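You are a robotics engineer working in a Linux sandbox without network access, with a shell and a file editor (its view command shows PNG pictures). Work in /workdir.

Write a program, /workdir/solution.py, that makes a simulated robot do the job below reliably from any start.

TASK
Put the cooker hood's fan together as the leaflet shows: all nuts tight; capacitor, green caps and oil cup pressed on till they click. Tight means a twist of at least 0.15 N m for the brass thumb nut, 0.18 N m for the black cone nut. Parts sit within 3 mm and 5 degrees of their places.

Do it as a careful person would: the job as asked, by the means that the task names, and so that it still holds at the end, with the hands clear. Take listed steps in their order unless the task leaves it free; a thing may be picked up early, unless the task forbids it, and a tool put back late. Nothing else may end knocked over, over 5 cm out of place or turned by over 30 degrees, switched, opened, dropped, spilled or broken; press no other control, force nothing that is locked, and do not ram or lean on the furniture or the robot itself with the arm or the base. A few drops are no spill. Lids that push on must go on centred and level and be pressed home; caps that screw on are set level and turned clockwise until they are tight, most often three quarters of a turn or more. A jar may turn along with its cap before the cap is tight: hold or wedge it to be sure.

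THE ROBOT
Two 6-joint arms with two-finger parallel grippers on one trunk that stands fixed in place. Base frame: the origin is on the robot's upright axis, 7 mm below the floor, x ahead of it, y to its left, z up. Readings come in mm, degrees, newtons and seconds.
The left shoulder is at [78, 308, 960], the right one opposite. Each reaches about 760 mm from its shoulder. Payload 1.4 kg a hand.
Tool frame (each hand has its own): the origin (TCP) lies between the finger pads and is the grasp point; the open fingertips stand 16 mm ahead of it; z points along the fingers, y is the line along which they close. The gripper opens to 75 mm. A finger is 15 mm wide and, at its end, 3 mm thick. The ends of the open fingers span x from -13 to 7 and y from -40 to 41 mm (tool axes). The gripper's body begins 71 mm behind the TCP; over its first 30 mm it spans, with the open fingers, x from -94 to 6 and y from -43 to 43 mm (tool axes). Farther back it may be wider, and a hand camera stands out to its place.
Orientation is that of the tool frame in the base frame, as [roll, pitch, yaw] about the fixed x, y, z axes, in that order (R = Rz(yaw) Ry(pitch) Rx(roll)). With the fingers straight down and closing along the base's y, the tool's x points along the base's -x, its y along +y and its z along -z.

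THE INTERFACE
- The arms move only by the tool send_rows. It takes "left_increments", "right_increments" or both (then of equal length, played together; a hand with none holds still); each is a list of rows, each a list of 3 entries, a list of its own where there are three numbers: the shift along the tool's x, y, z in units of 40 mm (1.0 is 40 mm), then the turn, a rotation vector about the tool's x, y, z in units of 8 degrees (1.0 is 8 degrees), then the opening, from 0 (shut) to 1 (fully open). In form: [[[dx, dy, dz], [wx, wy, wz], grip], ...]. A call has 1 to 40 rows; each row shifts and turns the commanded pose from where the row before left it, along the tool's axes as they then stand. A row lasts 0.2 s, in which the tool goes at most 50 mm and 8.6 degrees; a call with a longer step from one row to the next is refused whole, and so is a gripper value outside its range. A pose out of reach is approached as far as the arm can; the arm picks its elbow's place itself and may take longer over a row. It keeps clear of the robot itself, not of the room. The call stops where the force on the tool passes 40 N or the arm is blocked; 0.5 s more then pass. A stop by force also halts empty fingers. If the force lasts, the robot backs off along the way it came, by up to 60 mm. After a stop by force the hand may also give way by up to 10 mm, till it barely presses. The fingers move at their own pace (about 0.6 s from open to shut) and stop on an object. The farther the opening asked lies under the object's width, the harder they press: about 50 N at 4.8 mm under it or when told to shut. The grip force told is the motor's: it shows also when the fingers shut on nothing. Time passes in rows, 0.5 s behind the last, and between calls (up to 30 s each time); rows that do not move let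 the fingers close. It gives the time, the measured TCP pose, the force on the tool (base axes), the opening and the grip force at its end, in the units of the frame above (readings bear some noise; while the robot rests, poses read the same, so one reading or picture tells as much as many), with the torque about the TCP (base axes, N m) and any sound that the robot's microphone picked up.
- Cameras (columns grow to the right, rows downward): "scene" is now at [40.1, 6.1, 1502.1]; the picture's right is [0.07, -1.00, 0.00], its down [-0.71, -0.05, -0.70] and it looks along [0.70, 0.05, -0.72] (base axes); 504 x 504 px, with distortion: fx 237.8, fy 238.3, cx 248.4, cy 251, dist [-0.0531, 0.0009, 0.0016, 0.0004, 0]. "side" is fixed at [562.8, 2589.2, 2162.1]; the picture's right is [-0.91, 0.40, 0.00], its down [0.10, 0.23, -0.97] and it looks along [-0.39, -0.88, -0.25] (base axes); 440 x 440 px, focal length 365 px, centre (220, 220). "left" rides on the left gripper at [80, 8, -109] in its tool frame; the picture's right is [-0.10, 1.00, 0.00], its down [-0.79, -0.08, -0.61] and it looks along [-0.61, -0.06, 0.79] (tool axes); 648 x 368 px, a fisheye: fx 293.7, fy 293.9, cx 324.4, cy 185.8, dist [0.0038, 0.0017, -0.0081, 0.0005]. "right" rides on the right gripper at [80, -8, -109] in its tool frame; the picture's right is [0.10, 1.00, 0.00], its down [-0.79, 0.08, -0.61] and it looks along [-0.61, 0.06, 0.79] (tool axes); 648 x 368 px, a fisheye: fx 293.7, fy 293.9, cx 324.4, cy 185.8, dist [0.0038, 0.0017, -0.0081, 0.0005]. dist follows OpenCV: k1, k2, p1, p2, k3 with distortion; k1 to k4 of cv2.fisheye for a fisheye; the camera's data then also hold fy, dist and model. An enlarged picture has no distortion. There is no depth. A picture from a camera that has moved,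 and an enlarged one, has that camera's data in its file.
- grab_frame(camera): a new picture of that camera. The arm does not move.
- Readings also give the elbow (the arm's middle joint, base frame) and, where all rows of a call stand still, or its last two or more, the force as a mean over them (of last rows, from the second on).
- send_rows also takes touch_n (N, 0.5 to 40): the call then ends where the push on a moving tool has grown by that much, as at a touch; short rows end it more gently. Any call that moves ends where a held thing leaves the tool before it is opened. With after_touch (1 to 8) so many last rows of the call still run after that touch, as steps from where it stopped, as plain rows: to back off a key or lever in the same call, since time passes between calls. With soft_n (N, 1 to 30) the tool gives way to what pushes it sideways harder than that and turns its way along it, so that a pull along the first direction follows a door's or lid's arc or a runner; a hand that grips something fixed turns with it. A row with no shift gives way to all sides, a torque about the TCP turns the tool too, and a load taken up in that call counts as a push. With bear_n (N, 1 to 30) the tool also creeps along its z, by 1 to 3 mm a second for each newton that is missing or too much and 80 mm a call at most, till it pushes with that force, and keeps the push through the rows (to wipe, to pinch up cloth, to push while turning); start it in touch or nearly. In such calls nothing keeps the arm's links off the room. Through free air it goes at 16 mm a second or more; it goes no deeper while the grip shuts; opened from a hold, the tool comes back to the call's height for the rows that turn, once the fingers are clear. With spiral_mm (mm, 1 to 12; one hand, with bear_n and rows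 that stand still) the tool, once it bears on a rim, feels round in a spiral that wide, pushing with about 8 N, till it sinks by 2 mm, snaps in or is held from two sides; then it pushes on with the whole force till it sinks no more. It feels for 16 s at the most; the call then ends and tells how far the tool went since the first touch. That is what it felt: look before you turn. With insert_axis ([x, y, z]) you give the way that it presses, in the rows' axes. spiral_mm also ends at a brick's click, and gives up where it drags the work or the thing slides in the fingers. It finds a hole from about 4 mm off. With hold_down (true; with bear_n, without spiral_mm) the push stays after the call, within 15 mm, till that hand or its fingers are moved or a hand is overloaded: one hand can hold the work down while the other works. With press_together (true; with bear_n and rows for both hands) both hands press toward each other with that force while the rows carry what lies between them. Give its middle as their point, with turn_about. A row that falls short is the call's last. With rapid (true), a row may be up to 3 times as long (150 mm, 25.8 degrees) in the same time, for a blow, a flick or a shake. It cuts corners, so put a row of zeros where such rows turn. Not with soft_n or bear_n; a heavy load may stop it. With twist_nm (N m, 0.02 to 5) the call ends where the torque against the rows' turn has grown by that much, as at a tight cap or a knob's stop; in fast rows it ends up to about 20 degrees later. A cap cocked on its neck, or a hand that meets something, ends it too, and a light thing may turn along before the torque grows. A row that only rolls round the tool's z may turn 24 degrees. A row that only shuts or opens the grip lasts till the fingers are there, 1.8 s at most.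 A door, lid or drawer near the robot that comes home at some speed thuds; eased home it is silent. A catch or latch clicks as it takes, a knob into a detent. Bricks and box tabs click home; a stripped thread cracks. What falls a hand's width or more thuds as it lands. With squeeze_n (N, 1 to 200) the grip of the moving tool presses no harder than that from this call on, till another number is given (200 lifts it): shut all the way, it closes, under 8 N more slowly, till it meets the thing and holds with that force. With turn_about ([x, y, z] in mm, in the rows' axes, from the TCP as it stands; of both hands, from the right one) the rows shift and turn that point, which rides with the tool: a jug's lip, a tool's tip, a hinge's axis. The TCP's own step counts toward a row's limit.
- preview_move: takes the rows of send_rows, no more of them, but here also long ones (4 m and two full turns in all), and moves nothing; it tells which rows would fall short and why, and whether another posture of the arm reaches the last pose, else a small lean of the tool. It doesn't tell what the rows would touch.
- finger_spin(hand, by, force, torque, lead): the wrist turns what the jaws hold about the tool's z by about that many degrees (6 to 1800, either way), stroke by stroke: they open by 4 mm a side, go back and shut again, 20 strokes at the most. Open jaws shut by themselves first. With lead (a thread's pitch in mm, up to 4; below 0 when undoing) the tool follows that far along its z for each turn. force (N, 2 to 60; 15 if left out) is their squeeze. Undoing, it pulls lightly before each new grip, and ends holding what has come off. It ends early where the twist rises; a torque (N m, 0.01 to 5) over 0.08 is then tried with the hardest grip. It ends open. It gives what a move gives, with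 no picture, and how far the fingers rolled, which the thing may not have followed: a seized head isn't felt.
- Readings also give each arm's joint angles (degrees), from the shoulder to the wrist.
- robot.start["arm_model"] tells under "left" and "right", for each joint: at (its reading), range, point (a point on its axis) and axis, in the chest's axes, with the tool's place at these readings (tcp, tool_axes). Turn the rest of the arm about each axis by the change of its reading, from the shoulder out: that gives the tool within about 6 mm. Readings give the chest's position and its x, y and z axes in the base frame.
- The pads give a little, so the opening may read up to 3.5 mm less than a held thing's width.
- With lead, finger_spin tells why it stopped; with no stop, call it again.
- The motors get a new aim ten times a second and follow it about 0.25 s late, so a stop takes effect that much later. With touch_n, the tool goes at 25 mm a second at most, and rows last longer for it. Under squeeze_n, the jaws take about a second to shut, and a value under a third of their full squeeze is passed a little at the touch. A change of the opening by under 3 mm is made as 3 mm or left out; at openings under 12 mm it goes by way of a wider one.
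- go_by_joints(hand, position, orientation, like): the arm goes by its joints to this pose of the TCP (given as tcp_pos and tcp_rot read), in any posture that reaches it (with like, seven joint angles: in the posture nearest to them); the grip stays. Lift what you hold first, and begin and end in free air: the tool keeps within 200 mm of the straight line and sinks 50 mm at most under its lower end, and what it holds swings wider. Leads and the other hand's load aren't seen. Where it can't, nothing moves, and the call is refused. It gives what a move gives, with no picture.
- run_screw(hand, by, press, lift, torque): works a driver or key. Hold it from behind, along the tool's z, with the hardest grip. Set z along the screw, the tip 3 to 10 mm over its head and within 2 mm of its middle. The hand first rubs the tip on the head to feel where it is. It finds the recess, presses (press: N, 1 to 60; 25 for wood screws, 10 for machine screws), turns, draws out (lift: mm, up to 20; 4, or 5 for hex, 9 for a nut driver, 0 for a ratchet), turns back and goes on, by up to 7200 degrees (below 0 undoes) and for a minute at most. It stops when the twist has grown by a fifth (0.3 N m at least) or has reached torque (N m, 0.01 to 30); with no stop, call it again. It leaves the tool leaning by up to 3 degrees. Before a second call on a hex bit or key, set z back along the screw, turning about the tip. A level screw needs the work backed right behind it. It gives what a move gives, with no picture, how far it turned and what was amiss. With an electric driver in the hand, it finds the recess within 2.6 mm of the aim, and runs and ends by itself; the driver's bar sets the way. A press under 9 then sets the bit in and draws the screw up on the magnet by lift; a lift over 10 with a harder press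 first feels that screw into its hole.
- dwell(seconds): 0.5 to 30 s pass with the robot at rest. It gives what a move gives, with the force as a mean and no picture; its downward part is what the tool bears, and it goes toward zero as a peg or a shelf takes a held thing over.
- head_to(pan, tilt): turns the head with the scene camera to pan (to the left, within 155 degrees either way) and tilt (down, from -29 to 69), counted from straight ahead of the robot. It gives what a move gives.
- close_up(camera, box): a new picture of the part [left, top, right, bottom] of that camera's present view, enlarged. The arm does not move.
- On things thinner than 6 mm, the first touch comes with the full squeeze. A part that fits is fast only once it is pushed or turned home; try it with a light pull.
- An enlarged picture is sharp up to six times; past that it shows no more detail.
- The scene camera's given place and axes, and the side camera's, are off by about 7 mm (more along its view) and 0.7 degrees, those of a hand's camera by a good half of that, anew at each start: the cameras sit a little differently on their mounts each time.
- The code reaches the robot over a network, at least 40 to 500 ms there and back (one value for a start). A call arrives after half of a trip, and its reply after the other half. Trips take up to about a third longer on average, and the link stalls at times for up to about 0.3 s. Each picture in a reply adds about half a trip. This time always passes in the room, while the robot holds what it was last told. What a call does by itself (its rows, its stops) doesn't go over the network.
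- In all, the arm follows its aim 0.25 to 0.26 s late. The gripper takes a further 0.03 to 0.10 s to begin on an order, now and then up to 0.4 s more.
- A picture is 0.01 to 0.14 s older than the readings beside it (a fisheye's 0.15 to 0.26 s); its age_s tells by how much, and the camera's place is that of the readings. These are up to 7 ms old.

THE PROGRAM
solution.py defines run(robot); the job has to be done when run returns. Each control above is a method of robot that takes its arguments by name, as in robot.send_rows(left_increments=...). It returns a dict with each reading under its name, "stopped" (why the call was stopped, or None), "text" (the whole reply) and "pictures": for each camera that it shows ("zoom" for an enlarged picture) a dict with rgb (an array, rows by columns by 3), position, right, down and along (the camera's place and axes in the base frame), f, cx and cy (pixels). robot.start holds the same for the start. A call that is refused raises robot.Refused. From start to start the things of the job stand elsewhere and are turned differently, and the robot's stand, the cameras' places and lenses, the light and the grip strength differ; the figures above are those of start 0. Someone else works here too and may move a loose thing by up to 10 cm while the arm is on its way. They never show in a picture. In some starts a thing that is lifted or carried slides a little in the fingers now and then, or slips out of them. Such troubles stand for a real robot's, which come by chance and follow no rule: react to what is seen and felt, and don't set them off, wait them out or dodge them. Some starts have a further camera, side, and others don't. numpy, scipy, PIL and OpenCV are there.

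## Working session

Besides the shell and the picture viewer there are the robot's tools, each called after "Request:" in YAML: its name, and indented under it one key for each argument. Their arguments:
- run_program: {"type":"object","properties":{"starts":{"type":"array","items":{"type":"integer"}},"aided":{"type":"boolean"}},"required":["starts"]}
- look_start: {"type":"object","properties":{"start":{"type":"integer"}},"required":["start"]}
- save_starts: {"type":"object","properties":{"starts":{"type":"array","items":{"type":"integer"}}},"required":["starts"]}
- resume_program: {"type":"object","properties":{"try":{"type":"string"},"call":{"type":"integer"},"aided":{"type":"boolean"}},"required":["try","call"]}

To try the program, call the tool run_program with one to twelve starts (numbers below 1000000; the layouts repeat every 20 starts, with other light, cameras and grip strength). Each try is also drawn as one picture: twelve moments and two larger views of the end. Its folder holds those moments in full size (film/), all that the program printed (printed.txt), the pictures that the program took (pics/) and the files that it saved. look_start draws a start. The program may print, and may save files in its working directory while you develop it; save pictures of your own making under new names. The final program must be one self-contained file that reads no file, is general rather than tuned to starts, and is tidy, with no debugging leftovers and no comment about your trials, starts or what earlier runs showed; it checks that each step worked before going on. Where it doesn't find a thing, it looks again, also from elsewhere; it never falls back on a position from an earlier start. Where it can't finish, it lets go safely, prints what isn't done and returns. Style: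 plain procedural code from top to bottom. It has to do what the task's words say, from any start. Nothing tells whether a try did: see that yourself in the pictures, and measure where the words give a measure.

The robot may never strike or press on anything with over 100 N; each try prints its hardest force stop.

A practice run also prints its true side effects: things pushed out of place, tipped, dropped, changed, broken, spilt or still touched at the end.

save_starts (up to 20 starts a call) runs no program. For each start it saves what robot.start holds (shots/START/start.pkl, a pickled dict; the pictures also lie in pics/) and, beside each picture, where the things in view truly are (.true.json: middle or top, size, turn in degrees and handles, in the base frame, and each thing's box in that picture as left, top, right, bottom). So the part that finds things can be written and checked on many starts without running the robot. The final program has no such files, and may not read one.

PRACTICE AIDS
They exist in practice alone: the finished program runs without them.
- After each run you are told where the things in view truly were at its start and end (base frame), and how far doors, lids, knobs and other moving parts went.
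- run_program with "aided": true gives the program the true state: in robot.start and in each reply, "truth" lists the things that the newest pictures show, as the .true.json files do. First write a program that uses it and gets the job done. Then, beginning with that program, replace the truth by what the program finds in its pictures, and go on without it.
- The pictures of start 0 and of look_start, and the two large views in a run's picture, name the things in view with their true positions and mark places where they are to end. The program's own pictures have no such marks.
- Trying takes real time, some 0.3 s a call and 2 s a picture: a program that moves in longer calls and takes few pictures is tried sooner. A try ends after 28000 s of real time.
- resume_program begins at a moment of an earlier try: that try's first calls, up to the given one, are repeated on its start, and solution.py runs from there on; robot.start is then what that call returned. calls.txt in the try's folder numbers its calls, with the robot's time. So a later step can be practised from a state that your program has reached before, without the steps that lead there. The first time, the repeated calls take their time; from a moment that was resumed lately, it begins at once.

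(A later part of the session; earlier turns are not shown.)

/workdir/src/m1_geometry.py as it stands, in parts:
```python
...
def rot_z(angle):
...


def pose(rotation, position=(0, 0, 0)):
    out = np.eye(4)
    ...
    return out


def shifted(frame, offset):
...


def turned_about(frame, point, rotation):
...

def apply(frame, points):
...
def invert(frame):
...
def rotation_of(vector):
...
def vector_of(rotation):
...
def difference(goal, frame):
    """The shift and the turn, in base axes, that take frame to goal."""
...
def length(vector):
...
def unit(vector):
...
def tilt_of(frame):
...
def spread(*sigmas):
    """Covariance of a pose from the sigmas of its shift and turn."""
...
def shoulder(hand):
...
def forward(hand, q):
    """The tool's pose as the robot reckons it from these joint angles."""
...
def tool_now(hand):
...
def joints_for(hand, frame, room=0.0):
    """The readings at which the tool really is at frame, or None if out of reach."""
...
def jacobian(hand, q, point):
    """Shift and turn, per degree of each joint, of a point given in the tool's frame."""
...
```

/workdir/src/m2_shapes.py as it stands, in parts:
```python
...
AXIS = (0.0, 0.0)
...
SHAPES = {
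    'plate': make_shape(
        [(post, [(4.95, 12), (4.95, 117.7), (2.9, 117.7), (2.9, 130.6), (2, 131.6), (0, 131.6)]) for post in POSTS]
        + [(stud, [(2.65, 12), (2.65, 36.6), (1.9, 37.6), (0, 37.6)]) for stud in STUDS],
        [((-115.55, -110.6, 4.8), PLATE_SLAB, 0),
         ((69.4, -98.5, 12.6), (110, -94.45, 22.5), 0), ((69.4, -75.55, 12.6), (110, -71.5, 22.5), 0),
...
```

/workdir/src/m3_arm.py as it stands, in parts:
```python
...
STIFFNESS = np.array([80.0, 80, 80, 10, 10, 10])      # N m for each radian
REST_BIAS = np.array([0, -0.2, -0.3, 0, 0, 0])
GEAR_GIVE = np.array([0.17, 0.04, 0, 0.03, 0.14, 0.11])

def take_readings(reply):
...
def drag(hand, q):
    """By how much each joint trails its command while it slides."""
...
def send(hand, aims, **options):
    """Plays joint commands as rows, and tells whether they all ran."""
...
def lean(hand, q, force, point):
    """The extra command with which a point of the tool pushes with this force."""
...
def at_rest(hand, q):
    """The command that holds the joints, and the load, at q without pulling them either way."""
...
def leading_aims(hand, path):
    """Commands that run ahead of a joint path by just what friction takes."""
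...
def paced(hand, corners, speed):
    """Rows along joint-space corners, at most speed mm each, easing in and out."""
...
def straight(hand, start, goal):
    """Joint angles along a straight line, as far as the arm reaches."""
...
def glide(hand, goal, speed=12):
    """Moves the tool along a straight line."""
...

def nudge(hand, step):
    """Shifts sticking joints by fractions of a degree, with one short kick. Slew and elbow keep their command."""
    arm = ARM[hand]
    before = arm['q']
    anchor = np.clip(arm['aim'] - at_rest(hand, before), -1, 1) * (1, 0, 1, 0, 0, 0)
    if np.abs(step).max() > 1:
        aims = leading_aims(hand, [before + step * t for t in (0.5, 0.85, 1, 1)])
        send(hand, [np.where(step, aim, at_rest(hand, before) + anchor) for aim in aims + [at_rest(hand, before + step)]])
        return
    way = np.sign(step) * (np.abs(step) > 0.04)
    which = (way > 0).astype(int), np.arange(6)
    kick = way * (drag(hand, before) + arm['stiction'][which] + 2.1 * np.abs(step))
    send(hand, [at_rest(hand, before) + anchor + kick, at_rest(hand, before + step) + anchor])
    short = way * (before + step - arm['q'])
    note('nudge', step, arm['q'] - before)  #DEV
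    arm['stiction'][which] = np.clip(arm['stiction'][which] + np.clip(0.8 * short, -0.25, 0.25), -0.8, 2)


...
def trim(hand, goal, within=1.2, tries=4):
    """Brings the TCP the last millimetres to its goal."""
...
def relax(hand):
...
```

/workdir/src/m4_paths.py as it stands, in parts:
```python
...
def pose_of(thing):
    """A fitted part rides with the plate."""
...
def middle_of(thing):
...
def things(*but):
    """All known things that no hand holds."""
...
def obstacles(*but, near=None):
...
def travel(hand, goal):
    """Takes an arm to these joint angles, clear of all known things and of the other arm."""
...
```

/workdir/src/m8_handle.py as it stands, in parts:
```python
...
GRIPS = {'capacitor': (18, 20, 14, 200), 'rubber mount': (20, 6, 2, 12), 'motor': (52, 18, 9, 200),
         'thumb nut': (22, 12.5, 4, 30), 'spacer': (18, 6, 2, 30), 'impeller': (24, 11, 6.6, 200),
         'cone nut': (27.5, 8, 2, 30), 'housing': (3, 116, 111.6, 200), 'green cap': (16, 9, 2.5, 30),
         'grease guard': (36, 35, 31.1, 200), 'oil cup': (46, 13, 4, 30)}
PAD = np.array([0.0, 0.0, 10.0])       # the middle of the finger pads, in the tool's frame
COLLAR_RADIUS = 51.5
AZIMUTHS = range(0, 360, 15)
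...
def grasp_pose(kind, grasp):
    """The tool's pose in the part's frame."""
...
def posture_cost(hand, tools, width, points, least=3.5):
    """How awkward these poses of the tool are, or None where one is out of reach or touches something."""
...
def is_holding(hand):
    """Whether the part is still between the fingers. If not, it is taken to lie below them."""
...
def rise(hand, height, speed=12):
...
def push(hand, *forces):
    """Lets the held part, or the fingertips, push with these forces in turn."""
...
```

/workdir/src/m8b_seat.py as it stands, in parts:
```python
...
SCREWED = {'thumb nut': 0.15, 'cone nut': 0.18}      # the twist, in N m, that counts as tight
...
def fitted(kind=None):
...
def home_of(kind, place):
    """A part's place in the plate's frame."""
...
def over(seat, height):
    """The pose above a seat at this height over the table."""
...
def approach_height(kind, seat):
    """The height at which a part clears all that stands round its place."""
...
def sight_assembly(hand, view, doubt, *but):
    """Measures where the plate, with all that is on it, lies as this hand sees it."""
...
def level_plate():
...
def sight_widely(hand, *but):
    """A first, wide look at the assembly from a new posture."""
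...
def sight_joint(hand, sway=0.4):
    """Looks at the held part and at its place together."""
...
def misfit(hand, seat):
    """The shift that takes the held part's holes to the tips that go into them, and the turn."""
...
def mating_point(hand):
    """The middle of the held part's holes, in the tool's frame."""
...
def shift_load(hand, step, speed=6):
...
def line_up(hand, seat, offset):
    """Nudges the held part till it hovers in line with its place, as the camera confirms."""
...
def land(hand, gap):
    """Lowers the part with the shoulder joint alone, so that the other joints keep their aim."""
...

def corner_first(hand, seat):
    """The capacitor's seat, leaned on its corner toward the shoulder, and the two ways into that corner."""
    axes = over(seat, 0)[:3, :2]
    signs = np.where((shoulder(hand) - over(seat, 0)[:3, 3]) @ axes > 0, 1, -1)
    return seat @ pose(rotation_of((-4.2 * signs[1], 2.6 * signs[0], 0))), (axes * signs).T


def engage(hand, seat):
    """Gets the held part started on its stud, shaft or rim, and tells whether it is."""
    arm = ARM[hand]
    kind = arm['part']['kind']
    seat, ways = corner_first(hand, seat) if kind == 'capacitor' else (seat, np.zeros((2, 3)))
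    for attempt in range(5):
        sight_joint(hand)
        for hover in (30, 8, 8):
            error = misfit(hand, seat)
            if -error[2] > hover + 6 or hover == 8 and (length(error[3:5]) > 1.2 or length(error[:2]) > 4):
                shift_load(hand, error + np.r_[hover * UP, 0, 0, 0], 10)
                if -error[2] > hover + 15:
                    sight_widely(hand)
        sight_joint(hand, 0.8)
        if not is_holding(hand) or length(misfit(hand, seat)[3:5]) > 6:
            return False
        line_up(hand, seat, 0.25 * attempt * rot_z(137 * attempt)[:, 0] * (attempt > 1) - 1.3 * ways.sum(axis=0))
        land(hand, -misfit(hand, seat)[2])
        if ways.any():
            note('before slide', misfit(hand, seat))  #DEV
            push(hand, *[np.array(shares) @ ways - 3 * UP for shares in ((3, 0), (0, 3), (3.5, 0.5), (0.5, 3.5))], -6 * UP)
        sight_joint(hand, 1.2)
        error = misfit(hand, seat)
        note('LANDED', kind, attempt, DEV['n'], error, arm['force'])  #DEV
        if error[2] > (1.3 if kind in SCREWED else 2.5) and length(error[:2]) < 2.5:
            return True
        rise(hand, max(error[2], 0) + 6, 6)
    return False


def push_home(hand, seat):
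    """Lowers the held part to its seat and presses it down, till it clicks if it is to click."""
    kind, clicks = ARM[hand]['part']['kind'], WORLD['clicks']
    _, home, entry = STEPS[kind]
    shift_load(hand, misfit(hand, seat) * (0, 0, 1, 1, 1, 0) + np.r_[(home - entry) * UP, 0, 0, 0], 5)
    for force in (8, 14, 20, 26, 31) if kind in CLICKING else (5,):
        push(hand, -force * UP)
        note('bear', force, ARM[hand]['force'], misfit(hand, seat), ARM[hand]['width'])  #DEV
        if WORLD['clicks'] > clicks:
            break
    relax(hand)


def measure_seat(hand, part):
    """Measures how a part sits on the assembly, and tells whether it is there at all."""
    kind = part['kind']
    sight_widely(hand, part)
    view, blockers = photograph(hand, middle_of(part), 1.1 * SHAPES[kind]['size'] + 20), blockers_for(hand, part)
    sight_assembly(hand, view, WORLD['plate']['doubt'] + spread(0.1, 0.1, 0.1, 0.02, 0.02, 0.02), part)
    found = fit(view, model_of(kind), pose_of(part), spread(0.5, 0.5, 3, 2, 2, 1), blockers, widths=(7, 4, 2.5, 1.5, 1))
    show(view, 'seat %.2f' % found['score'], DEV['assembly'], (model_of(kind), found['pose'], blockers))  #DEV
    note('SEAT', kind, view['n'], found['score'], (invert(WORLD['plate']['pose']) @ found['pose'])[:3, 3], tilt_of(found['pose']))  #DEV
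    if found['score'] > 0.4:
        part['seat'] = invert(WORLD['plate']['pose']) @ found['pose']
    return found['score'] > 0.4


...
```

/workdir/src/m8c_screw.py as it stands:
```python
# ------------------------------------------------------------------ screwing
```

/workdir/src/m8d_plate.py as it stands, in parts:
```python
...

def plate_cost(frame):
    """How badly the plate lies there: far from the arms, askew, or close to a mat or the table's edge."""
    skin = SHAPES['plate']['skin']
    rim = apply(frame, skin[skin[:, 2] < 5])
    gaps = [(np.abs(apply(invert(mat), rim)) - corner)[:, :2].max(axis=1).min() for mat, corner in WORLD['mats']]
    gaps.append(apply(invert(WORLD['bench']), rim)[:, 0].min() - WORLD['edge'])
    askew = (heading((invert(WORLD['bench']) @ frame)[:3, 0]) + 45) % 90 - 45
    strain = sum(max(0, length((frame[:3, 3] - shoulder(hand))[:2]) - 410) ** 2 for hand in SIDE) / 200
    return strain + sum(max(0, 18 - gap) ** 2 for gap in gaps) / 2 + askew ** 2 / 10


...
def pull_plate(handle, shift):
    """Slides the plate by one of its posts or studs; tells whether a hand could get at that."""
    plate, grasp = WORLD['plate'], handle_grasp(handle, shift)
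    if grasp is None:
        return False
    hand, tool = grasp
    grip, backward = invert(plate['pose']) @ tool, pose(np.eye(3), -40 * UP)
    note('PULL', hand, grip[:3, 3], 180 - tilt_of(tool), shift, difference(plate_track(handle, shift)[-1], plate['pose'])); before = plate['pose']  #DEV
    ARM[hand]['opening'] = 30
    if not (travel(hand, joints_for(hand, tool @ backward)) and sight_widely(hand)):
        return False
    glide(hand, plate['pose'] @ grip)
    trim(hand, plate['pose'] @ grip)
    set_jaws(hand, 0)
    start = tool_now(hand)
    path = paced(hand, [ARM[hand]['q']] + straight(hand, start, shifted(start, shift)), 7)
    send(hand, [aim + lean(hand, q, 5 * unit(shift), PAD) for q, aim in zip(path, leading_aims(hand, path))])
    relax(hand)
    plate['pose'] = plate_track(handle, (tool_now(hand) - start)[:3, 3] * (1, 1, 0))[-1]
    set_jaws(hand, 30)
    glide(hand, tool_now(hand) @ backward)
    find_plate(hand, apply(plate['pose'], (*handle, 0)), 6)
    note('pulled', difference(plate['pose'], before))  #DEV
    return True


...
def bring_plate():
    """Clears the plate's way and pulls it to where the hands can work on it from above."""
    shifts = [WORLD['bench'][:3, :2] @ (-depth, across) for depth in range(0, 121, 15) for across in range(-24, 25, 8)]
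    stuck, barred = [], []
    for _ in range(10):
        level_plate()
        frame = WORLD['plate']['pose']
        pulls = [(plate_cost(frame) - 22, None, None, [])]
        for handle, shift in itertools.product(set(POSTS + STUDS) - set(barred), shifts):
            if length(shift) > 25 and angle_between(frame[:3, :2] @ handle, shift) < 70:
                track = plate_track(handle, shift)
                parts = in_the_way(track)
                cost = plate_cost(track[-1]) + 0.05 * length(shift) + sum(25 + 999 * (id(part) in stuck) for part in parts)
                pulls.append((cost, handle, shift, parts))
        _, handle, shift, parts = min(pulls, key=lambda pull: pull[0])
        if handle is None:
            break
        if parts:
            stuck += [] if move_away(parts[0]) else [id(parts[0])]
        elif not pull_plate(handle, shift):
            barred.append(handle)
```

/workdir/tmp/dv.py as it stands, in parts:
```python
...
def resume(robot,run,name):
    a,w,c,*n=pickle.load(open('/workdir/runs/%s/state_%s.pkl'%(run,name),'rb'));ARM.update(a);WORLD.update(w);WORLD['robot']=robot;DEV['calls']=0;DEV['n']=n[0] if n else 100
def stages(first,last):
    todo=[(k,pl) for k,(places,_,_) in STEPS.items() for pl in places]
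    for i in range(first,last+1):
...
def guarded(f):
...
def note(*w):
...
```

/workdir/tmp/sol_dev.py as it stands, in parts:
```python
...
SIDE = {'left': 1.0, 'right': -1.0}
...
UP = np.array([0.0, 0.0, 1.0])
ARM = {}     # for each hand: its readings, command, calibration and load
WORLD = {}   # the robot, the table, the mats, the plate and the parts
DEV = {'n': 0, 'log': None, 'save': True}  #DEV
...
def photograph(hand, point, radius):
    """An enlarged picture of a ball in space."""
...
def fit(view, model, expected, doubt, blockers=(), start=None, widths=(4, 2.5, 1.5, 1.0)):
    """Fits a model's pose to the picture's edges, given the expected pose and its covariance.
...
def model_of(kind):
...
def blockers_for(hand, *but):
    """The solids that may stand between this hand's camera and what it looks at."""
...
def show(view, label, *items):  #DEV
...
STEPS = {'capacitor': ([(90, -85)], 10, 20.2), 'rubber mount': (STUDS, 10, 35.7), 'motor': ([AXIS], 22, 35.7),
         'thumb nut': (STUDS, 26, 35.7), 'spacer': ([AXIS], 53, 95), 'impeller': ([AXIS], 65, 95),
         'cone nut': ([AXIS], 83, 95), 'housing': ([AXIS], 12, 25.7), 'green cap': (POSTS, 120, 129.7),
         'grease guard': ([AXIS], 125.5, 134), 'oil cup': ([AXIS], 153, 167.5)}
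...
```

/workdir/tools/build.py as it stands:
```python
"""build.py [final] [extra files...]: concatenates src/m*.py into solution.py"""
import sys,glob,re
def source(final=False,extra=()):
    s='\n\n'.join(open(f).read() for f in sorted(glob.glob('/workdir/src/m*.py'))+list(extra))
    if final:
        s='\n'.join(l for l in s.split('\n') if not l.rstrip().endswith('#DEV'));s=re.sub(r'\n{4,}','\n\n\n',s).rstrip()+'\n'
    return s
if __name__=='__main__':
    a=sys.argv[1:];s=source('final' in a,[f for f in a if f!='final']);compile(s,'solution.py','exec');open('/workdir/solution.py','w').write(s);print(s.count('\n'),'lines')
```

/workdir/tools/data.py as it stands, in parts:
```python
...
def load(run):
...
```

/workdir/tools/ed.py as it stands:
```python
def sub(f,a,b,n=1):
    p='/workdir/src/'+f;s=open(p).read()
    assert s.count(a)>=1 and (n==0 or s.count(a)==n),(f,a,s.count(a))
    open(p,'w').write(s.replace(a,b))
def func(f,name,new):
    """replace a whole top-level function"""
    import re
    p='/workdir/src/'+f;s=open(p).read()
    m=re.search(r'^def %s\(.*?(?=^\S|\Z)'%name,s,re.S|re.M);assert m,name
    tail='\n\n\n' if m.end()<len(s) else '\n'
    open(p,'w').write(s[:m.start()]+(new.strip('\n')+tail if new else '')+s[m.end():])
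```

```bash
cd /workdir/tools && python3 - <<'EOF'
from ed import *
sub('m8d_plate.py',"def plate_cost(frame):","def plate_cost(frame, margin):")
sub('m8d_plate.py',"max(0, 18 - gap)","max(0, margin - gap)")
sub('m8d_plate.py',"plate_cost(frame) - 22","plate_cost(frame, 0) - 22")
sub('m8d_plate.py',"plate_cost(track[-1])","plate_cost(track[-1], 18)")
s=open('/workdir/tmp/dv.py').read()
s=s.replace("def stages(","""    if run<'028':
        W=WORLD;W['table']-=1.8;W['bench']=shifted(W['bench'],-1.8*UP);W['mats']=[(shifted(f,-1.8*UP),c) for f,c in W['mats']]
        for p in [W['plate']]+W['parts']:
            p['pose']=shifted(p['pose'],-1.8*UP)
            if 'seat' in p:p['seat']=shifted(p['seat'],1.8*UP)
            if 'weight' in p:p['weight']*=.8
def stages(""")
open('/workdir/tmp/dv.py','w').write(s)
EOF
cd .. && cat > tmp/x.py <<'EOF'
def approach(hand,seat):
    sight_joint(hand)
    for hover in (30, 8, 8):
        error = misfit(hand, seat)
        if -error[2] > hover + 6 or hover == 8 and (length(error[3:5]) > 1.2 or length(error[:2]) > 4):
            shift_load(hand, error + np.r_[hover * UP, 0, 0, 0], 10)
            if -error[2] > hover + 15: sight_widely(hand)
    sight_joint(hand, 0.8)
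def rep(hand,seat,label):
    sight_joint(hand,1.2);f=invert(WORLD['plate']['pose'])@tool_now(hand)@ARM[hand]['hold']
    c=apply(f,[(16,9,0),(16,-9,0),(-16,9,0),(-16,-9,0)])
    note('REP',label,DEV['n'],f[:3,3]-(89.7,-85,22.5),vector_of(f[:3,:3]@seat[:3,:3].T),'low',c[:,2].min()-22.5,ARM[hand]['force'])
def run(robot):
    def f():
        resume(robot,'026_start9','held144');hand='right';arm=ARM[hand];kind='capacitor';seat=home_of(kind,STEPS[kind][0][0])
        travel(hand,joints_for(hand, over(seat, approach_height(kind, seat)) @ invert(arm['hold']), -3));sight_widely(hand)
        axes = over(seat, 0)[:3, :2]
        signs = np.where((shoulder(hand) - over(seat, 0)[:3, 3]) @ axes > 0, 1, -1);ways=(axes*signs).T;note('signs',signs)
        lean_seat=seat @ pose(rotation_of((-8 * signs[1], 5 * signs[0], 0)))
        STEPS[kind]=(STEPS[kind][0],12,24)
        approach(hand,lean_seat);line_up(hand,lean_seat,-2.5*ways.sum(axis=0));rep(hand,seat,'hover')
        land(hand,-misfit(hand,lean_seat)[2]);rep(hand,seat,'landed')
        way=unit(ways.sum(axis=0))
        for F in (2,4,6):
            strain=lean(hand,arm['q'],F*way,mating_point(hand))
            aim=at_rest(hand,arm['q'])+strain+np.clip(strain,-1,1)*drag(hand,arm['q'])*(0,0,0,1,1,1)
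            send(hand,list(np.linspace(arm['aim'],aim,4))+[aim]);rep(hand,seat,'side %d'%F)
        push(hand,6*way-3*UP);rep(hand,seat,'down3')
        push(hand,6*ways[0]-3*UP,6*ways[1]-3*UP,4*way-3*UP);rep(hand,seat,'wiggle')
        relax(hand);rise(hand,12,6)
        STEPS[kind]=(STEPS[kind][0],12,22.5)
        approach(hand,seat);line_up(hand,seat,-1.3*ways.sum(axis=0));land(hand,-misfit(hand,seat)[2]);rep(hand,seat,'flat')
        r=robot.send_rows(right_increments=[[[0,0,0],[0,0,0],0]]*5,bear_n=25,spiral_mm=5,insert_axis=list(-forward(hand,arm['aim'])[2,:3]))
        note(r['text']);take_readings(r);rep(hand,seat,'spiral')
    guarded(f)
EOF
python3 tools/build.py tmp/dv.py tmp/x.py
```

```text
2227 lines
```

Request:
resume_program:
  try: "026_start9"
  call: 144

```text
start 9: the program ran to its end; ended at 335 s after 38 calls; force stops 0; side effects: hf capacitor is still touched; picture: runs/028_start9/film.png
truly, at the start (base frame, mm): fan back plate middle [541.0, 111.0, 799.0], turned -90.0 degrees; fan motor middle [466.0, -127.0, 780.0], turned 175.0 degrees; rubber mount middle [481.0, 274.0, 750.0], turned 2.0 degrees; rubber mount middle [627.0, 320.0, 750.0], turned 33.0 degrees; rubber mount middle [369.0, 365.0, 750.0], turned -85.0 degrees; white shaft spacer middle [395.0, -361.0, 740.0], turned 28.0 degrees; fan impeller middle [639.0, -119.0, 765.0], turned -86.0 degrees; fan housing middle [517.0, 486.0, 805.0], turned -97.0 degrees; grease guard middle [661.0, -324.0, 765.0], turned -145.0 degrees; brass thumb nut middle [364.0, 419.0, 753.0], turned -85.0 degrees; brass thumb nut middle [359.0, 471.0, 753.0], turned -85.0 degrees; brass thumb nut middle [348.0, 589.0, 743.0], turned -74.0 degrees; black cone nut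 middle [385.0, -254.0, 749.0], turned -118.0 degrees; green push cap middle [539.0, 317.0, 753.0], turned -95.0 degrees; green push cap middle [320.0, 385.0, 743.0], turned -125.0 degrees; green push cap middle [338.0, 239.0, 743.0], turned 159.0 degrees
truly, at the end (base frame, mm): fan back plate middle [451.0, 84.0, 799.0], turned -88.0 degrees; fan motor middle [466.0, -127.0, 780.0], turned 175.0 degrees; rubber mount middle [481.0, 274.0, 750.0], turned 2.0 degrees; rubber mount middle [627.0, 320.0, 750.0], turned 33.0 degrees; rubber mount middle [369.0, 365.0, 750.0], turned -85.0 degrees; white shaft spacer middle [395.0, -361.0, 740.0], turned 28.0 degrees; fan impeller middle [639.0, -119.0, 765.0], turned -86.0 degrees; fan housing middle [517.0, 486.0, 805.0], turned -97.0 degrees; grease guard middle [661.0, -324.0, 765.0], turned -145.0 degrees; brass thumb nut middle [364.0, 419.0, 753.0], turned -85.0 degrees; brass thumb nut middle [359.0, 471.0, 753.0], turned -85.0 degrees; brass thumb nut middle [348.0, 589.0, 743.0], turned -74.0 degrees; black cone nut middle [385.0, -254.0, 749.0], turned -118.0 degrees; green push cap middle [539.0, 317.0, 753.0], turned -95.0 degrees; green push cap middle [320.0, 385.0, 743.0], turned -125.0 degrees; green push cap middle [338.0, 239.0, 743.0], turned 159.0 degrees
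```

```bash
cd /workdir && grep -v -E "^(left|right|chest|head|clock)| (assembly|load|nudge) " runs/028_start9/log.txt | sed -E 's/ +/ /g' | cut -c1-260
```

```text
 281 2 signs [ 1 -1]
 290 11 lined up 0 0.78 [-5. -4.09 -5.96 -1.25 0.58 0.26]
 292 13 lined up 1 0.3 [-4.66 -4.42 -5.97 -1.38 0.46 0.21]
 292 14 REP hover 61 [-4.23 4.86 7.46] [ 8.53 6.42 -0.35] low 4.34 [-0.6 -0.7 -0.9]
 295 16 REP landed 62 [-2.06 2.57 1.05] [ 8.12 5.69 -0.39] low -1.8 [-3.1 -2.3 4.7]
 297 18 REP side 2 63 [-1.86 2.6 1.32] [ 8.22 5.74 -0.41] low -1.57 [0.6 0.6 2. ]
 299 20 REP side 4 64 [-0.69 -0.07 0.38] [ 7.64 5.44 -0.54] low -2.34 [2.2 3.4 2.1]
 301 22 REP side 6 65 [-0.69 -0.02 0.39] [ 7.64 5.51 -0.75] low -2.34 [5. 5.1 0.6]
 303 24 REP down3 66 [-0.75 -0. 0.32] [ 7.67 5.39 -0.79] low -2.38 [5.4 5.9 7.1]
 306 26 REP wiggle 67 [-0.72 0.01 0.26] [ 7.76 5.51 -0.84] low -2.49 [3.6 4.6 4.5]
 314 34 lined up 0 0.31 [-1.74 -1.93 -0.92 0.88 0.97 0.24]
 317 36 REP flat 71 [ 1.31 1.83 -0.12] [ 0.33 -1.19 -0.14] low -0.51 [-1.9 -3.3 6. ]
 317 36 clock: 334.5
the right tool went since the first touch: [-0.7, -0.1, 0.2]
 334 38 REP spiral 72 [1.22 1.91 0.04] [ 1.68 -0.87 -0.22] low -0.47 [-1.5 -3.5 8.1]
```

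```bash
cd /workdir/tools && python3 - <<'EOF'
from ed import *
func('m3_arm.py','lean','''def lean(hand, q, force, point=None):
    """The extra command with which a point of the tool, by default its load's foot, pushes with this force."""
    if point is None:
        point = ARM[hand]['hold'][:3, 3] if ARM[hand]['part'] else PAD
    return jacobian(hand, q, point)[:3].T @ force * math.degrees(1) ** 2 / 1000 / STIFFNESS''')
sub('m3_arm.py',"GEAR_GIVE =","PAD = np.array([0.0, 0.0, 10.0])       # the middle of the finger pads, in the tool's frame\nGEAR_GIVE =")
sub('m8_handle.py',"PAD = np.array([0.0, 0.0, 10.0])       # the middle of the finger pads, in the tool's frame\n","")
sub('m3_arm.py',"def nudge(hand, step):",'''def bear_along(hand, goal, force, speed):
    """Moves the tool along a straight line while it pushes with a force."""
    path = paced(hand, [ARM[hand]['q']] + straight(hand, tool_now(hand), goal), speed)
    return send(hand, [aim + lean(hand, q, force) for q, aim in zip(path, leading_aims(hand, path))])


def push(hand, *forces):
    """Lets the held part, or the fingertips, push with these forces in turn."""
    arm = ARM[hand]
    aims = [arm['aim']]
    for force in forces:
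        strain = lean(hand, arm['q'], force)
        sliding = np.clip(strain, -1, 1) * (1 if force[2] < -1 else np.array([0, 0, 0, 1, 1, 1]))
        aim = at_rest(hand, arm['q']) + strain + sliding * drag(hand, arm['q'])
        aims += list(np.linspace(aims[-1], aim, 4)[1:]) + [aim]
    return send(hand, aims[1:])


def nudge(hand, step):''')
func('m8_handle.py','push','')
sub('m8d_plate.py',"""    path = paced(hand, [ARM[hand]['q']] + straight(hand, start, shifted(start, shift)), 7)
    send(hand, [aim + lean(hand, q, 5 * unit(shift), PAD) for q, aim in zip(path, leading_aims(hand, path))])
""","""    bear_along(hand, shifted(start, shift), 5 * unit(shift), 7)
""")
EOF
cd .. && python3 - <<'EOF'
s=open('tmp/x.py').read()
a=s.index("        for F in (2,4,6):");b=s.index("    guarded(f)")
s=s[:a]+'''        push(hand,3*way,5*way,5*ways[0]+ways[1],5*ways[1]+ways[0],3*way);rep(hand,seat,'slid')
        tool=tool_now(hand);frame=tool@arm['hold'];corner=apply(frame,np.r_[signs*(16,9),0])
        bear_along(hand,turned_about(tool,corner,rotation_of(misfit(hand,seat)[3:])),2.5*way-2*UP,1);rep(hand,seat,'righted')
        for F in (5,10,15,20,25,30):
            push(hand,-F*UP);note('read',misfit(hand,seat),arm['q']);rep(hand,seat,'press %d'%F);note('plate',WORLD['plate']['pose'][:3,3],WORLD['plate']['pose'][:3,2]*57,arm['hold'][:3,3])
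        relax(hand);rep(hand,seat,'relaxed')
'''+s[b:]
open('tmp/x.py','w').write(s)
EOF
python3 tools/build.py tmp/dv.py tmp/x.py
```

```text
2229 lines
```

Request:
resume_program:
  try: "026_start9"
  call: 144

```text
start 9: the program ran to its end; ended at 318 s after 36 calls; force stops 0; side effects: hf capacitor is still touched; picture: runs/029_start9/film.png
truly, at the start (base frame, mm): fan back plate middle [541.0, 111.0, 799.0], turned -90.0 degrees; fan motor middle [466.0, -127.0, 780.0], turned 175.0 degrees; rubber mount middle [481.0, 274.0, 750.0], turned 2.0 degrees; rubber mount middle [627.0, 320.0, 750.0], turned 33.0 degrees; rubber mount middle [369.0, 365.0, 750.0], turned -85.0 degrees; white shaft spacer middle [395.0, -361.0, 740.0], turned 28.0 degrees; fan impeller middle [639.0, -119.0, 765.0], turned -86.0 degrees; fan housing middle [517.0, 486.0, 805.0], turned -97.0 degrees; grease guard middle [661.0, -324.0, 765.0], turned -145.0 degrees; brass thumb nut middle [364.0, 419.0, 753.0], turned -85.0 degrees; brass thumb nut middle [359.0, 471.0, 753.0], turned -85.0 degrees; brass thumb nut middle [348.0, 589.0, 743.0], turned -74.0 degrees; black cone nut middle [385.0, -254.0, 749.0], turned -118.0 degrees; green push cap middle [539.0, 317.0, 753.0], turned -95.0 degrees; green push cap middle [320.0, 385.0, 743.0], turned -125.0 degrees; green push cap middle [338.0, 239.0, 743.0], turned 159.0 degrees
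truly, at the end (base frame, mm): fan back plate middle [451.0, 84.0, 799.0], turned -88.0 degrees; fan motor middle [466.0, -127.0, 780.0], turned 175.0 degrees; rubber mount middle [481.0, 274.0, 750.0], turned 2.0 degrees; rubber mount middle [627.0, 320.0, 750.0], turned 33.0 degrees; rubber mount middle [369.0, 365.0, 750.0], turned -85.0 degrees; fan impeller middle [639.0, -119.0, 765.0], turned -86.0 degrees; fan housing middle [517.0, 486.0, 805.0], turned -97.0 degrees; grease guard middle [661.0, -324.0, 765.0], turned -145.0 degrees; brass thumb nut middle [364.0, 419.0, 753.0], turned -85.0 degrees; brass thumb nut middle [359.0, 471.0, 753.0], turned -85.0 degrees; brass thumb nut middle [348.0, 589.0, 743.0], turned -74.0 degrees; green push cap middle [539.0, 317.0, 753.0], turned -95.0 degrees; green push cap middle [320.0, 385.0, 743.0], turned -125.0 degrees; green push cap middle [338.0, 239.0, 743.0], turned 159.0 degrees; black capacitor middle [369.0, -9.0, 763.0], turned 92.0 degrees; orange board middle [560.0, -210.0, 739.0], turned -86.0 degrees
```

```bash
cd /workdir && grep -v -E "^(left|right|chest|head|clock)| (assembly|load|nudge) " runs/029_start9/log.txt | sed -E 's/ +/ /g' | cut -c1-260
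```

```text
 281 2 signs [ 1 -1]
 289 10 lined up 0 0.82 [-5.59 -5.09 -7.04 -1.65 0.52 0.13]
 294 15 lined up 1 0.15 [-4.77 -5.04 -6.85 -1.6 0.35 0.08]
 294 16 REP hover 61 [-4.86 5.01 8.32] [ 8.41 6.6 -0.23] low 5.18 [ 0. -1. -0.7]
 297 18 REP landed 62 [-2.48 2.42 1.08] [ 8. 5.96 -0.28] low -1.84 [-2.4 -2.2 5.3]
 302 20 REP slid 63 [-0.69 -0.12 0.41] [ 7.46 5.56 -0.47] low -2.31 [ 1.5 1.3 -0.8]
 304 22 REP righted 64 [-1.25 -0.08 -3.58] [ 0.17 -0.25 -0.1 ] low -3.68 [-1.6 -0.3 2.9]
 306 23 read [-1.01 -2.43 5.84 0.07 0.23 0.12] [ 43.73 43.89 89.51 39.19 79.71 -48.4 ]
 306 24 REP press 5 65 [-1.2 -0.06 -3.88] [ 0.16 -0.12 -0.13] low -3.94 [-0.8 -1. 7.3]
 306 24 plate [442.1 89.54 730.42] [ 0.31 0.09 57. ] [ 3.36 0.31 30.72]
 308 25 read [ 1.04 -1.26 6.78 0.25 0.05 0.02] [ 43.82 44.04 89.61 39.01 79.8 -48.39]
 308 26 REP press 10 66 [-1.33 -0. -5.23] [ 0.14 -0.04 -0.16] low -5.27 [-0.8 0.7 11.8]
 308 26 plate [441.58 89.71 729.94] [ 0.29 0.19 57. ] [ 3.3 0.26 30.77]
 310 27 read [ 1.36 -1.37 8.25 0.17 0.01 0.01] [ 43.93 44.28 89.63 38.89 79.8 -48.38]
 310 28 REP press 15 67 [-1.26 0.01 -6.2 ] [ 0.1 -0.21 -0.17] low -6.28 [ 0.1 0.3 18. ]
 310 28 plate [440.52 89.9 729.26] [ 0.3 0.17 57. ] [ 3.32 0.18 30.87]
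 312 29 REPLY right ['heard: snap']
 312 29 read [ 1.63 -1.3 12.78 0.43 -0.15 -0. ] [ 44.07 44.97 89.68 38.45 79.78 -48.38]
 312 30 REP press 20 68 [ -1.35 -0.02 -10.67] [ 0.01 -0.74 -0.09] low -10.88 [ 0.3 0.8 22. ]
 312 30 plate [439.16 90.1 728.66] [ 0.33 0.1 57. ] [ 3.31 0.16 30.86]
 314 31 read [ 3.24 2.1 17.64 1.38 -0.71 0.05] [ 44.05 45.65 89.9 38.5 79.81 -48.37]
 314 32 REP press 25 69 [ 0.72 -0.21 -11.72] [-0.76 -1.62 0. ] low -12.29 [-0.5 0.4 27.7]
 314 32 plate [436.9 88.69 724.75] [ 0.24 -0.2 57. ] [ 3.31 0.16 30.85]
 316 33 read [ 0.7 1.48 14.17 1.72 -0.83 -0.09] [ 43.97 45.76 89.98 38.4 79.8 -48.45]
 316 34 REP press 30 70 [ -1.64 -0.16 -11.41] [-0.47 -1.41 0.07] low -11.88 [-1.5 -0.4 33.4]
 316 34 plate [436.96 85.09 722.45] [ 0.65 0.13 57. ] [ 3.31 0.16 30.85]
 317 36 REP relaxed 71 [-3.96 4.85 1.27] [ 0.86 -26.49 -0.06] low -6.0 [-1.5 -0.3 6.9]
```

```bash
cd /workdir && python3 tools/mont.py /tmp/a.jpg 4 0.7 runs/029_start9/v0{68,69,70,71}.jpg; grep -E "assembly|load" runs/029_start9/log.txt | tail -8
```

```text
 312   30 assembly 68 0.78 [-1.36  0.2  -0.6   0.06  0.02  0.05]
 312   30 load 68 0.91 [-0.01 -0.02 -0.01  0.04  0.21 -0.03]
 314   32 assembly 69 0.4 [-2.27 -1.41 -3.91  0.31 -0.08 -0.11]
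 314   32 load 69 0.93 [ 0.   -0.   -0.01  0.02 -0.02 -0.03]
 316   34 assembly 70 0.78 [ 0.07 -3.59 -2.3  -0.34  0.41 -0.19]
 316   34 load 70 0.9 [ 0.   -0.    0.   -0.04  0.05  0.08]
 317   36 assembly 71 0.27 [ 2.06  1.61 -0.34  0.24  0.2   0.37]
 317   36 load 71 0.78 [ 2.57  0.06 -3.92 -0.13 26.09  0.19]
```

View /tmp/a.jpg

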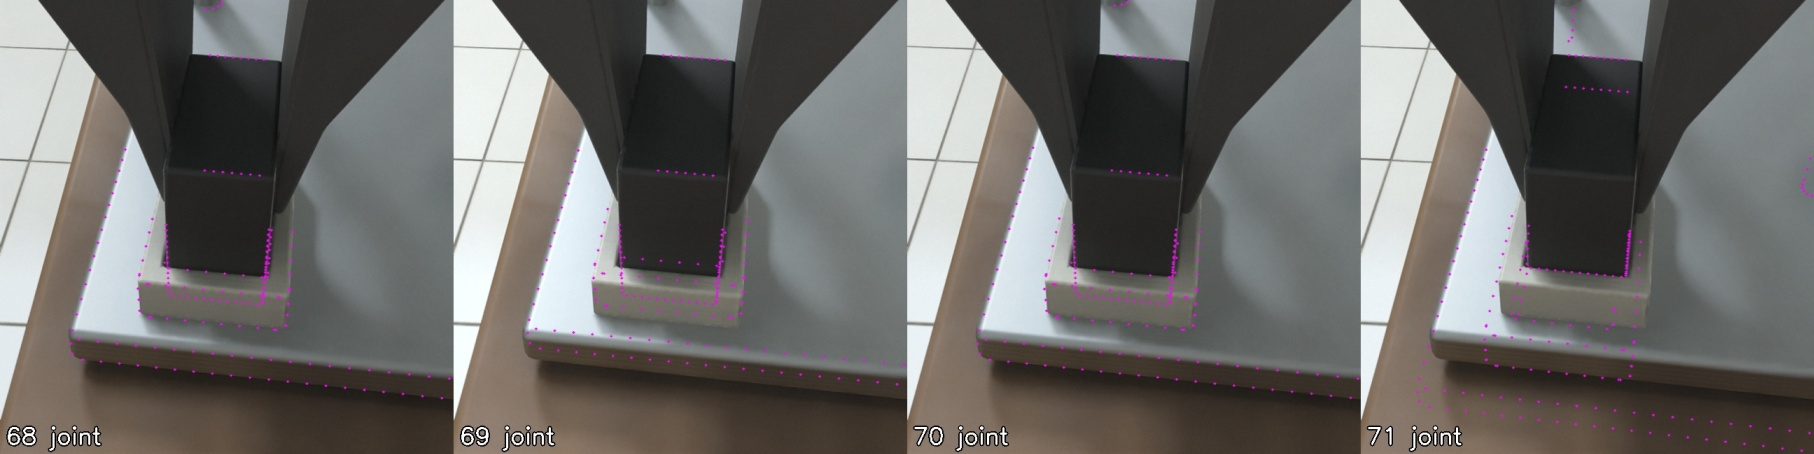

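```bash
cd /workdir
grep -h "LANDED" runs/026_start0/log.txt runs/025_start*/log.txt | grep -v capac | sed -E 's/ +/ /g'
```

```text
 482 277 LANDED rubber mount 0 95 [ 1.81 -1.3 7.07 -0.94 0.59 0.01] [-2.4 0.9 1.5]
 524 306 LANDED rubber mount 0 106 [ 0.59 -0.49 3.71 -0.76 0.92 0. ] [-0.8 0.6 2.7]
 587 349 LANDED rubber mount 0 119 [ 2.12 -1.96 2.32 0.15 0.79 0.01] [-2. 2.5 2.7]
 599 359 LANDED rubber mount 1 123 [ 2.56 -1.64 2.03 0.18 0.07 -0. ] [ 0.1 -0.2 3.5]
 608 367 LANDED rubber mount 2 127 [ 1.35 -0.37 3.16 0.78 0.34 -0.02] [ 0.5 -0.5 1.4]
 688 421 LANDED motor 0 142 [-5.74 -4.82 -0.75 0.82 -1.73 0.03] [-6.3 -5. -3.4]
 722 449 LANDED motor 1 149 [-2.16 -1.42 0.42 -0.03 -0.78 0.01] [ 0.9 1. -3.5]
 756 477 LANDED motor 2 156 [-5.97 -5.84 0.29 -1.1 -1.09 0.07] [-2.8 -1.3 -3. ]
 776 493 LANDED motor 3 162 [-0.6 -0.21 7.96 -1.64 -0.98 -0.12] [-3.4 -3.7 -4.3]
 834 534 LANDED thumb nut 0 175 [ 0.22 -0.44 2.83 0. 0.83 0.01] [-1.1 0.9 1.4]
 887 568 LANDED thumb nut 0 187 [ 0.25 -0.29 2.66 0.8 0.64 0.01] [-1.7 1.3 2.7]
 944 607 LANDED thumb nut 0 199 [ 0.27 -0.69 2.26 0.84 1.06 -0. ] [-1.1 3.6 2.8]
1003 647 LANDED spacer 0 211 [ 0.41 0.9 5.93 -0.37 -1.41 0. ] [-2.2 -1.4 0.5]
1074 698 LANDED impeller 0 226 [-0.21 -0.62 2.02 0.68 -0.8 -0.01] [-1. -0.8 -0.3]
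1093 715 LANDED impeller 1 231 [-0.13 -0.69 4.01 0.78 -1.29 -0.01] [-1.5 -0.3 0.1]
 661 527 LANDED rubber mount 0 [ 0.87 -0.43 2.97 -0.55 0.09 0. ] [-2.3 1.5 1.6]
 718 580 LANDED rubber mount 0 [-0.78 0.55 -0.58 0.15 0.05 0. ] [-1.5 1.6 3.8]
 725 588 LANDED rubber mount 1 [ 1.13 -0.59 3.11 -0. -0.56 -0. ] [-1.6 1.8 3. ]
 776 629 LANDED rubber mount 0 [ 1.75 -1. 6.9 -0.52 -0.54 -0. ] [-2. 1.3 0.4]
 854 690 LANDED motor 0 [11.75 8.48 3.92 2.89 -3.22 -0.31] [-3.9 -4.2 2.5]
 893 728 LANDED motor 1 [10.85 9.18 3.89 2.85 -3.1 -0.26] [-4.3 -4.4 2.6]
 933 766 LANDED motor 2 [10.15 10.11 4.03 2.91 -2.85 -0.25] [-2. -3.1 3.9]
 973 804 LANDED motor 3 [ 9.92 10.29 3.69 2.59 -2.62 -0.22] [-4. -4.2 2.9]
1012 842 LANDED motor 4 [ 9.76 10.45 3.61 2.54 -2.54 -0.17] [-5.4 -5.2 2.8]
1052 880 LANDED motor 5 [ 9.43 10.7 3.5 2.46 -2.43 -0.09] [-4.1 -3.4 3.3]
1092 918 LANDED motor 6 [ 9.24 10.8 3.5 2.48 -2.42 0.01] [-2.8 -2.6 2.1]
1132 956 LANDED motor 7 [ 9.12 10.88 3.63 2.54 -2.49 0.01] [-2. -2.8 1.8]
1202 1013 LANDED motor 0 [ 0.62 0.7 12.93 0.23 0.15 -0.07] [-1.5 -1.3 -2.2]
```

```bash
cd /workdir/tools && python3 - <<'EOF'
from ed import *
func('m8b_seat.py','land','''def land(hand, seat, depth):
    """Lowers the part with the shoulder joint alone, so that the other joints keep their aim."""
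    arm = ARM[hand]
    rest, shoulder_joint = at_rest(hand, arm['q']), np.eye(6)[1]
    turn = (misfit(hand, seat)[2] - depth) / jacobian(hand, arm['q'], mating_point(hand))[2, 1] + 0.8
    send(hand, [rest + shoulder_joint * (drag(hand, arm['q'])[1] + turn * t) for t in np.linspace(0, 1, 8)])''')
func('m8b_seat.py','corner_first','''def hover_over(hand, seat, offset):
    """Brings the held part square over its place, and tells whether it got there."""
    sight_joint(hand)
    for hover in (30, 8, 8):
        error = misfit(hand, seat)
        if -error[2] > hover + 6 or hover == 8 and (length(error[3:5]) > 1.2 or length(error[:2]) > 4):
            shift_load(hand, error + np.r_[hover * UP + offset, 0, 0, 0], 10)
            if -error[2] > hover + 15:
                sight_widely(hand)
    sight_joint(hand, 0.8)
    if not is_holding(hand) or length(misfit(hand, seat)[3:5]) > 6:
        return False
    line_up(hand, seat, offset)
    return True


def slip_on(hand, seat, offset):
    """Lands the held part on its stud, shaft or rim, and tells whether it went on."""
    kind = ARM[hand]['part']['kind']
    if not hover_over(hand, seat, offset):
        return False
    land(hand, seat, 2 if kind in SCREWED else 5)
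    sight_joint(hand, 1.2)
    error = misfit(hand, seat)
    note('LANDED', kind, DEV['n'], error, ARM[hand]['force'])  #DEV
    return error[2] > (1.3 if kind in SCREWED else 2.5) and length(error[:2]) < 2.5


def wedge_in(hand, seat, offset):
    """Dips a corner of the capacitor into its socket, slides it into the socket's corner and rights it there."""
    axes = over(seat, 0)[:3, :2]
    signs = np.where((shoulder(hand) - over(seat, 0)[:3, 3]) @ axes > 0, 1, -1)
    along, across = (axes * signs).T
    leaning = pose(rotation_of((-8 * signs[1], 5 * signs[0], 0)) @ seat[:3, :3], seat[:3, 3])
    if not hover_over(hand, leaning, offset - 2.5 * (along + across)):
        return False
    land(hand, leaning, 1)
    push(hand, *[a * along + b * across for a, b in ((2, 2), (3.5, 3.5), (5, 1), (1, 5), (2, 2))])
    sight_joint(hand, 1.2)
    tool, before = tool_now(hand), misfit(hand, seat)
    corner = min(apply(tool @ ARM[hand]['hold'], SHAPES['capacitor']['skin']), key=lambda point: point[2])
    if length(before[:2]) < 3:
        bear_along(hand, turned_about(tool, corner, rotation_of(before[3:])), 1.8 * (along + across) - 2 * UP, 1)
        push(hand, -5 * UP)
        sight_joint(hand, 1.5)
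    error = misfit(hand, seat)
    note('LANDED capacitor', DEV['n'], before, error, ARM[hand]['force'])  #DEV
    return error[2] - before[2] > 2.2 and length(error[:2]) < 3


def engage(hand, seat):
    """Gets the held part started on its place, in a few tries round it."""
    start = wedge_in if ARM[hand]['part']['kind'] == 'capacitor' else slip_on
    for attempt in range(6):
        if start(hand, seat, 0.25 * attempt * rot_z(137 * attempt)[:, 0] * (attempt > 1)):
            return True
        if not is_holding(hand):
            break
        rise(hand, max(misfit(hand, seat)[2], 0) + 6, 6)
    return False''')
s=open('/workdir/src/m8b_seat.py').read()
a=s.index('def engage(hand, seat):\n    """Gets the held part started on its stud');b=s.index('def push_home')
open('/workdir/src/m8b_seat.py','w').write(s[:a]+s[b:])
func('m8b_seat.py','measure_seat','''def sight_seat(hand, part, sway):
    """Measures how a part sits on the assembly, and tells whether it is there at all."""
    kind = part['kind']
    view, blockers = photograph(hand, middle_of(part), 1.1 * SHAPES[kind]['size'] + 20), blockers_for(hand, part)
    sight_assembly(hand, view, WORLD['plate']['doubt'] + spread(*[sway] * 3, *[sway / 5] * 3), part)
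    found = fit(view, model_of(kind), pose_of(part), spread(0.5, 0.5, 3, 2, 2, 1), blockers, widths=(7, 4, 2.5, 1.5, 1))
    show(view, 'seat %.2f' % found['score'], DEV['assembly'], (model_of(kind), found['pose'], blockers))  #DEV
    note('SEAT', kind, view['n'], found['score'], (invert(WORLD['plate']['pose']) @ found['pose'])[:3, 3], tilt_of(found['pose']))  #DEV
    if found['score'] > 0.4:
        part['seat'] = invert(WORLD['plate']['pose']) @ found['pose']
    return found['score'] > 0.4


def measure_seat(hand, part):
    return sight_widely(hand, part) and sight_seat(hand, part, 0.1)''')
open('/workdir/src/m8c_screw.py','w').write('''# ------------------------------------------------------------------ screwing

def turning_pose(part, height, azimuth, tilt):
    return over(pose(np.eye(3), part['seat'][:3, 3]), height) @ grasp_pose(part['kind'], (azimuth, tilt, 0))


def widest_stroke(part):
    """The hand, the tilt and the falling azimuths of the longest clear clockwise stroke on a nut."""
    kind = part['kind']
    points, strokes = obstacles(part, near=middle_of(part) + 60 * UP), []
    for hand, tilt in itertools.product(SIDE, (15, 9, 21, 3, 27, 33, 39)):
        run, roll = [], 0
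        for azimuth in range(720, 0, -8):
            tools = [turning_pose(part, STEPS[kind][1] + extra, azimuth, tilt) for extra in (0, 8, 25)]
            if posture_cost(hand, tools, GRIPS[kind][0] + 12, points, 6) is None:
                run = []
                continue
            last, roll = roll, joints_for(hand, tools[0])[5]
            run = run * int(abs(roll - last) < 30) + [azimuth]
            strokes.append((8 * len(run) - 3 * abs(tilt - 15) * min(1, len(run) / 20), hand, tilt, run))
    if not strokes:
        raise RuntimeError('no hand can turn the %s' % kind)
    return max(strokes)[1:]


def sweep(hand, tools, opening, force, squeeze=200):
    """Works the jaws, then takes the tool through these poses while it pushes with a force."""
    arm = ARM[hand]
    arm['opening'] = opening
    path = paced(hand, [arm['q']] + [joints_for(hand, tool, -5) for tool in tools[1:]], 40)
    aims = [aim + lean(hand, q, force) for q, aim in zip(path, leading_aims(hand, path))]
    return send(hand, [arm['aim']] * 2 + aims + [aims[-1]], squeeze_n=squeeze)
''')
EOF
cd .. && cat > tmp/x.py <<'EOF'
def run(robot):
    def f():
        resume(robot,'026_start0','7');level_plate()
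        nuts=fitted('thumb nut')
        for part in nuts:
            part['home']=False;h,t,r=widest_stroke(part);note('STROKE',part['seat'][:3,3],h,t,r[0],r[-1])
        part=nuts[2];hand,tilt,az=widest_stroke(part);arm=ARM[hand];z=part['seat'][2,3]
        arm['opening']=34
        travel(hand,joints_for(hand,turning_pose(part,z+20,az[0],tilt),-3));measure_seat(hand,part);z=part['seat'][2,3]
        glide(hand,turning_pose(part,z,az[0],tilt),8);high=0;sq=10
        for i in range(26):
            if i%4==0 or high:sight_seat(hand,part,1);z=part['seat'][2,3]
            tools=[turning_pose(part,max(28,z-(az[0]-a)/360),a,tilt) for a in az]
            e0=difference(tools[0],tool_now(hand));trim(hand,tools[0],2)
            sweep(hand,tools,0,-1*UP,sq);w=arm['width'];e1=difference(tools[-1],tool_now(hand));tq=arm['torque'];F=arm['force'];lag=arm['aim']-arm['q']
            note('TURN',i,sq,w,e0[:3],e1,'T',tq,'F',F,'lag',lag[5])
            if i==1:base=tq[2]
            if i>1 and abs(tq[2]-base)>.06:high+=1;sq+=5
            z=max(28,z-(az[0]-az[-1])/360)
            sweep(hand,[turning_pose(part,z,a,tilt) for a in az[::-1]],34,0*UP)
            if high>4:break
        sight_seat(hand,part,1);rise(hand,30)
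    guarded(f)
EOF
python3 tools/build.py tmp/dv.py tmp/x.py; cd tools; python3 - <<'EOF'
from dev import *
exec(open('/workdir/tmp/dv.py').read())
resume(None,'026_start0','7');level_plate()
for part in fitted('thumb nut'):
    t0=time.time();h,t,r=widest_stroke(part);print(part['seat'][:3,3],h,t,r[0],r[-1],time.time()-t0)
EOF
```

```text
2281 lines
[-0.6  61.28 35.46] left 33 720 720 0.650256872177124
[-53.45 -30.71  34.92] left 3 408 408 1.2586019039154053
[ 52.86 -31.47  36.05] left 15 688 688 1.8523533344268799
```

```bash
cd /workdir/tools && python3 - <<'EOF'
from ed import *
sub('m8c_screw.py',"""    for hand, tilt in""","""    points = points[points[:, 2] > WORLD['table'] + STEPS[kind][1] + 2]
    for hand, tilt in""")
EOF
cd ..; python3 tools/build.py tmp/dv.py tmp/x.py; cd tools; python3 - <<'EOF'
from dev import *
exec(open('/workdir/tmp/dv.py').read())
resume(None,'026_start0','7');level_plate()
for part in fitted('thumb nut'):
    t0=time.time();h,t,r=widest_stroke(part);print(part['seat'][:3,3],h,t,r[0],r[-1],time.time()-t0)
resume(None,'026_start0','9');level_plate()
part=[p for p in things() if p['kind']=='cone nut'][0];part['seat']=home_of('cone nut',AXIS);h,t,r=widest_stroke(part);print(h,t,r[0],r[-1])
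EOF
```

```text
2282 lines
[-0.6  61.28 35.46] left 21 472 392 0.5250887870788574
[-53.45 -30.71  34.92] left 21 432 312 1.1401376724243164
[ 52.86 -31.47  36.05] right 21 584 432 1.655792474746704
left 15 496 328
```

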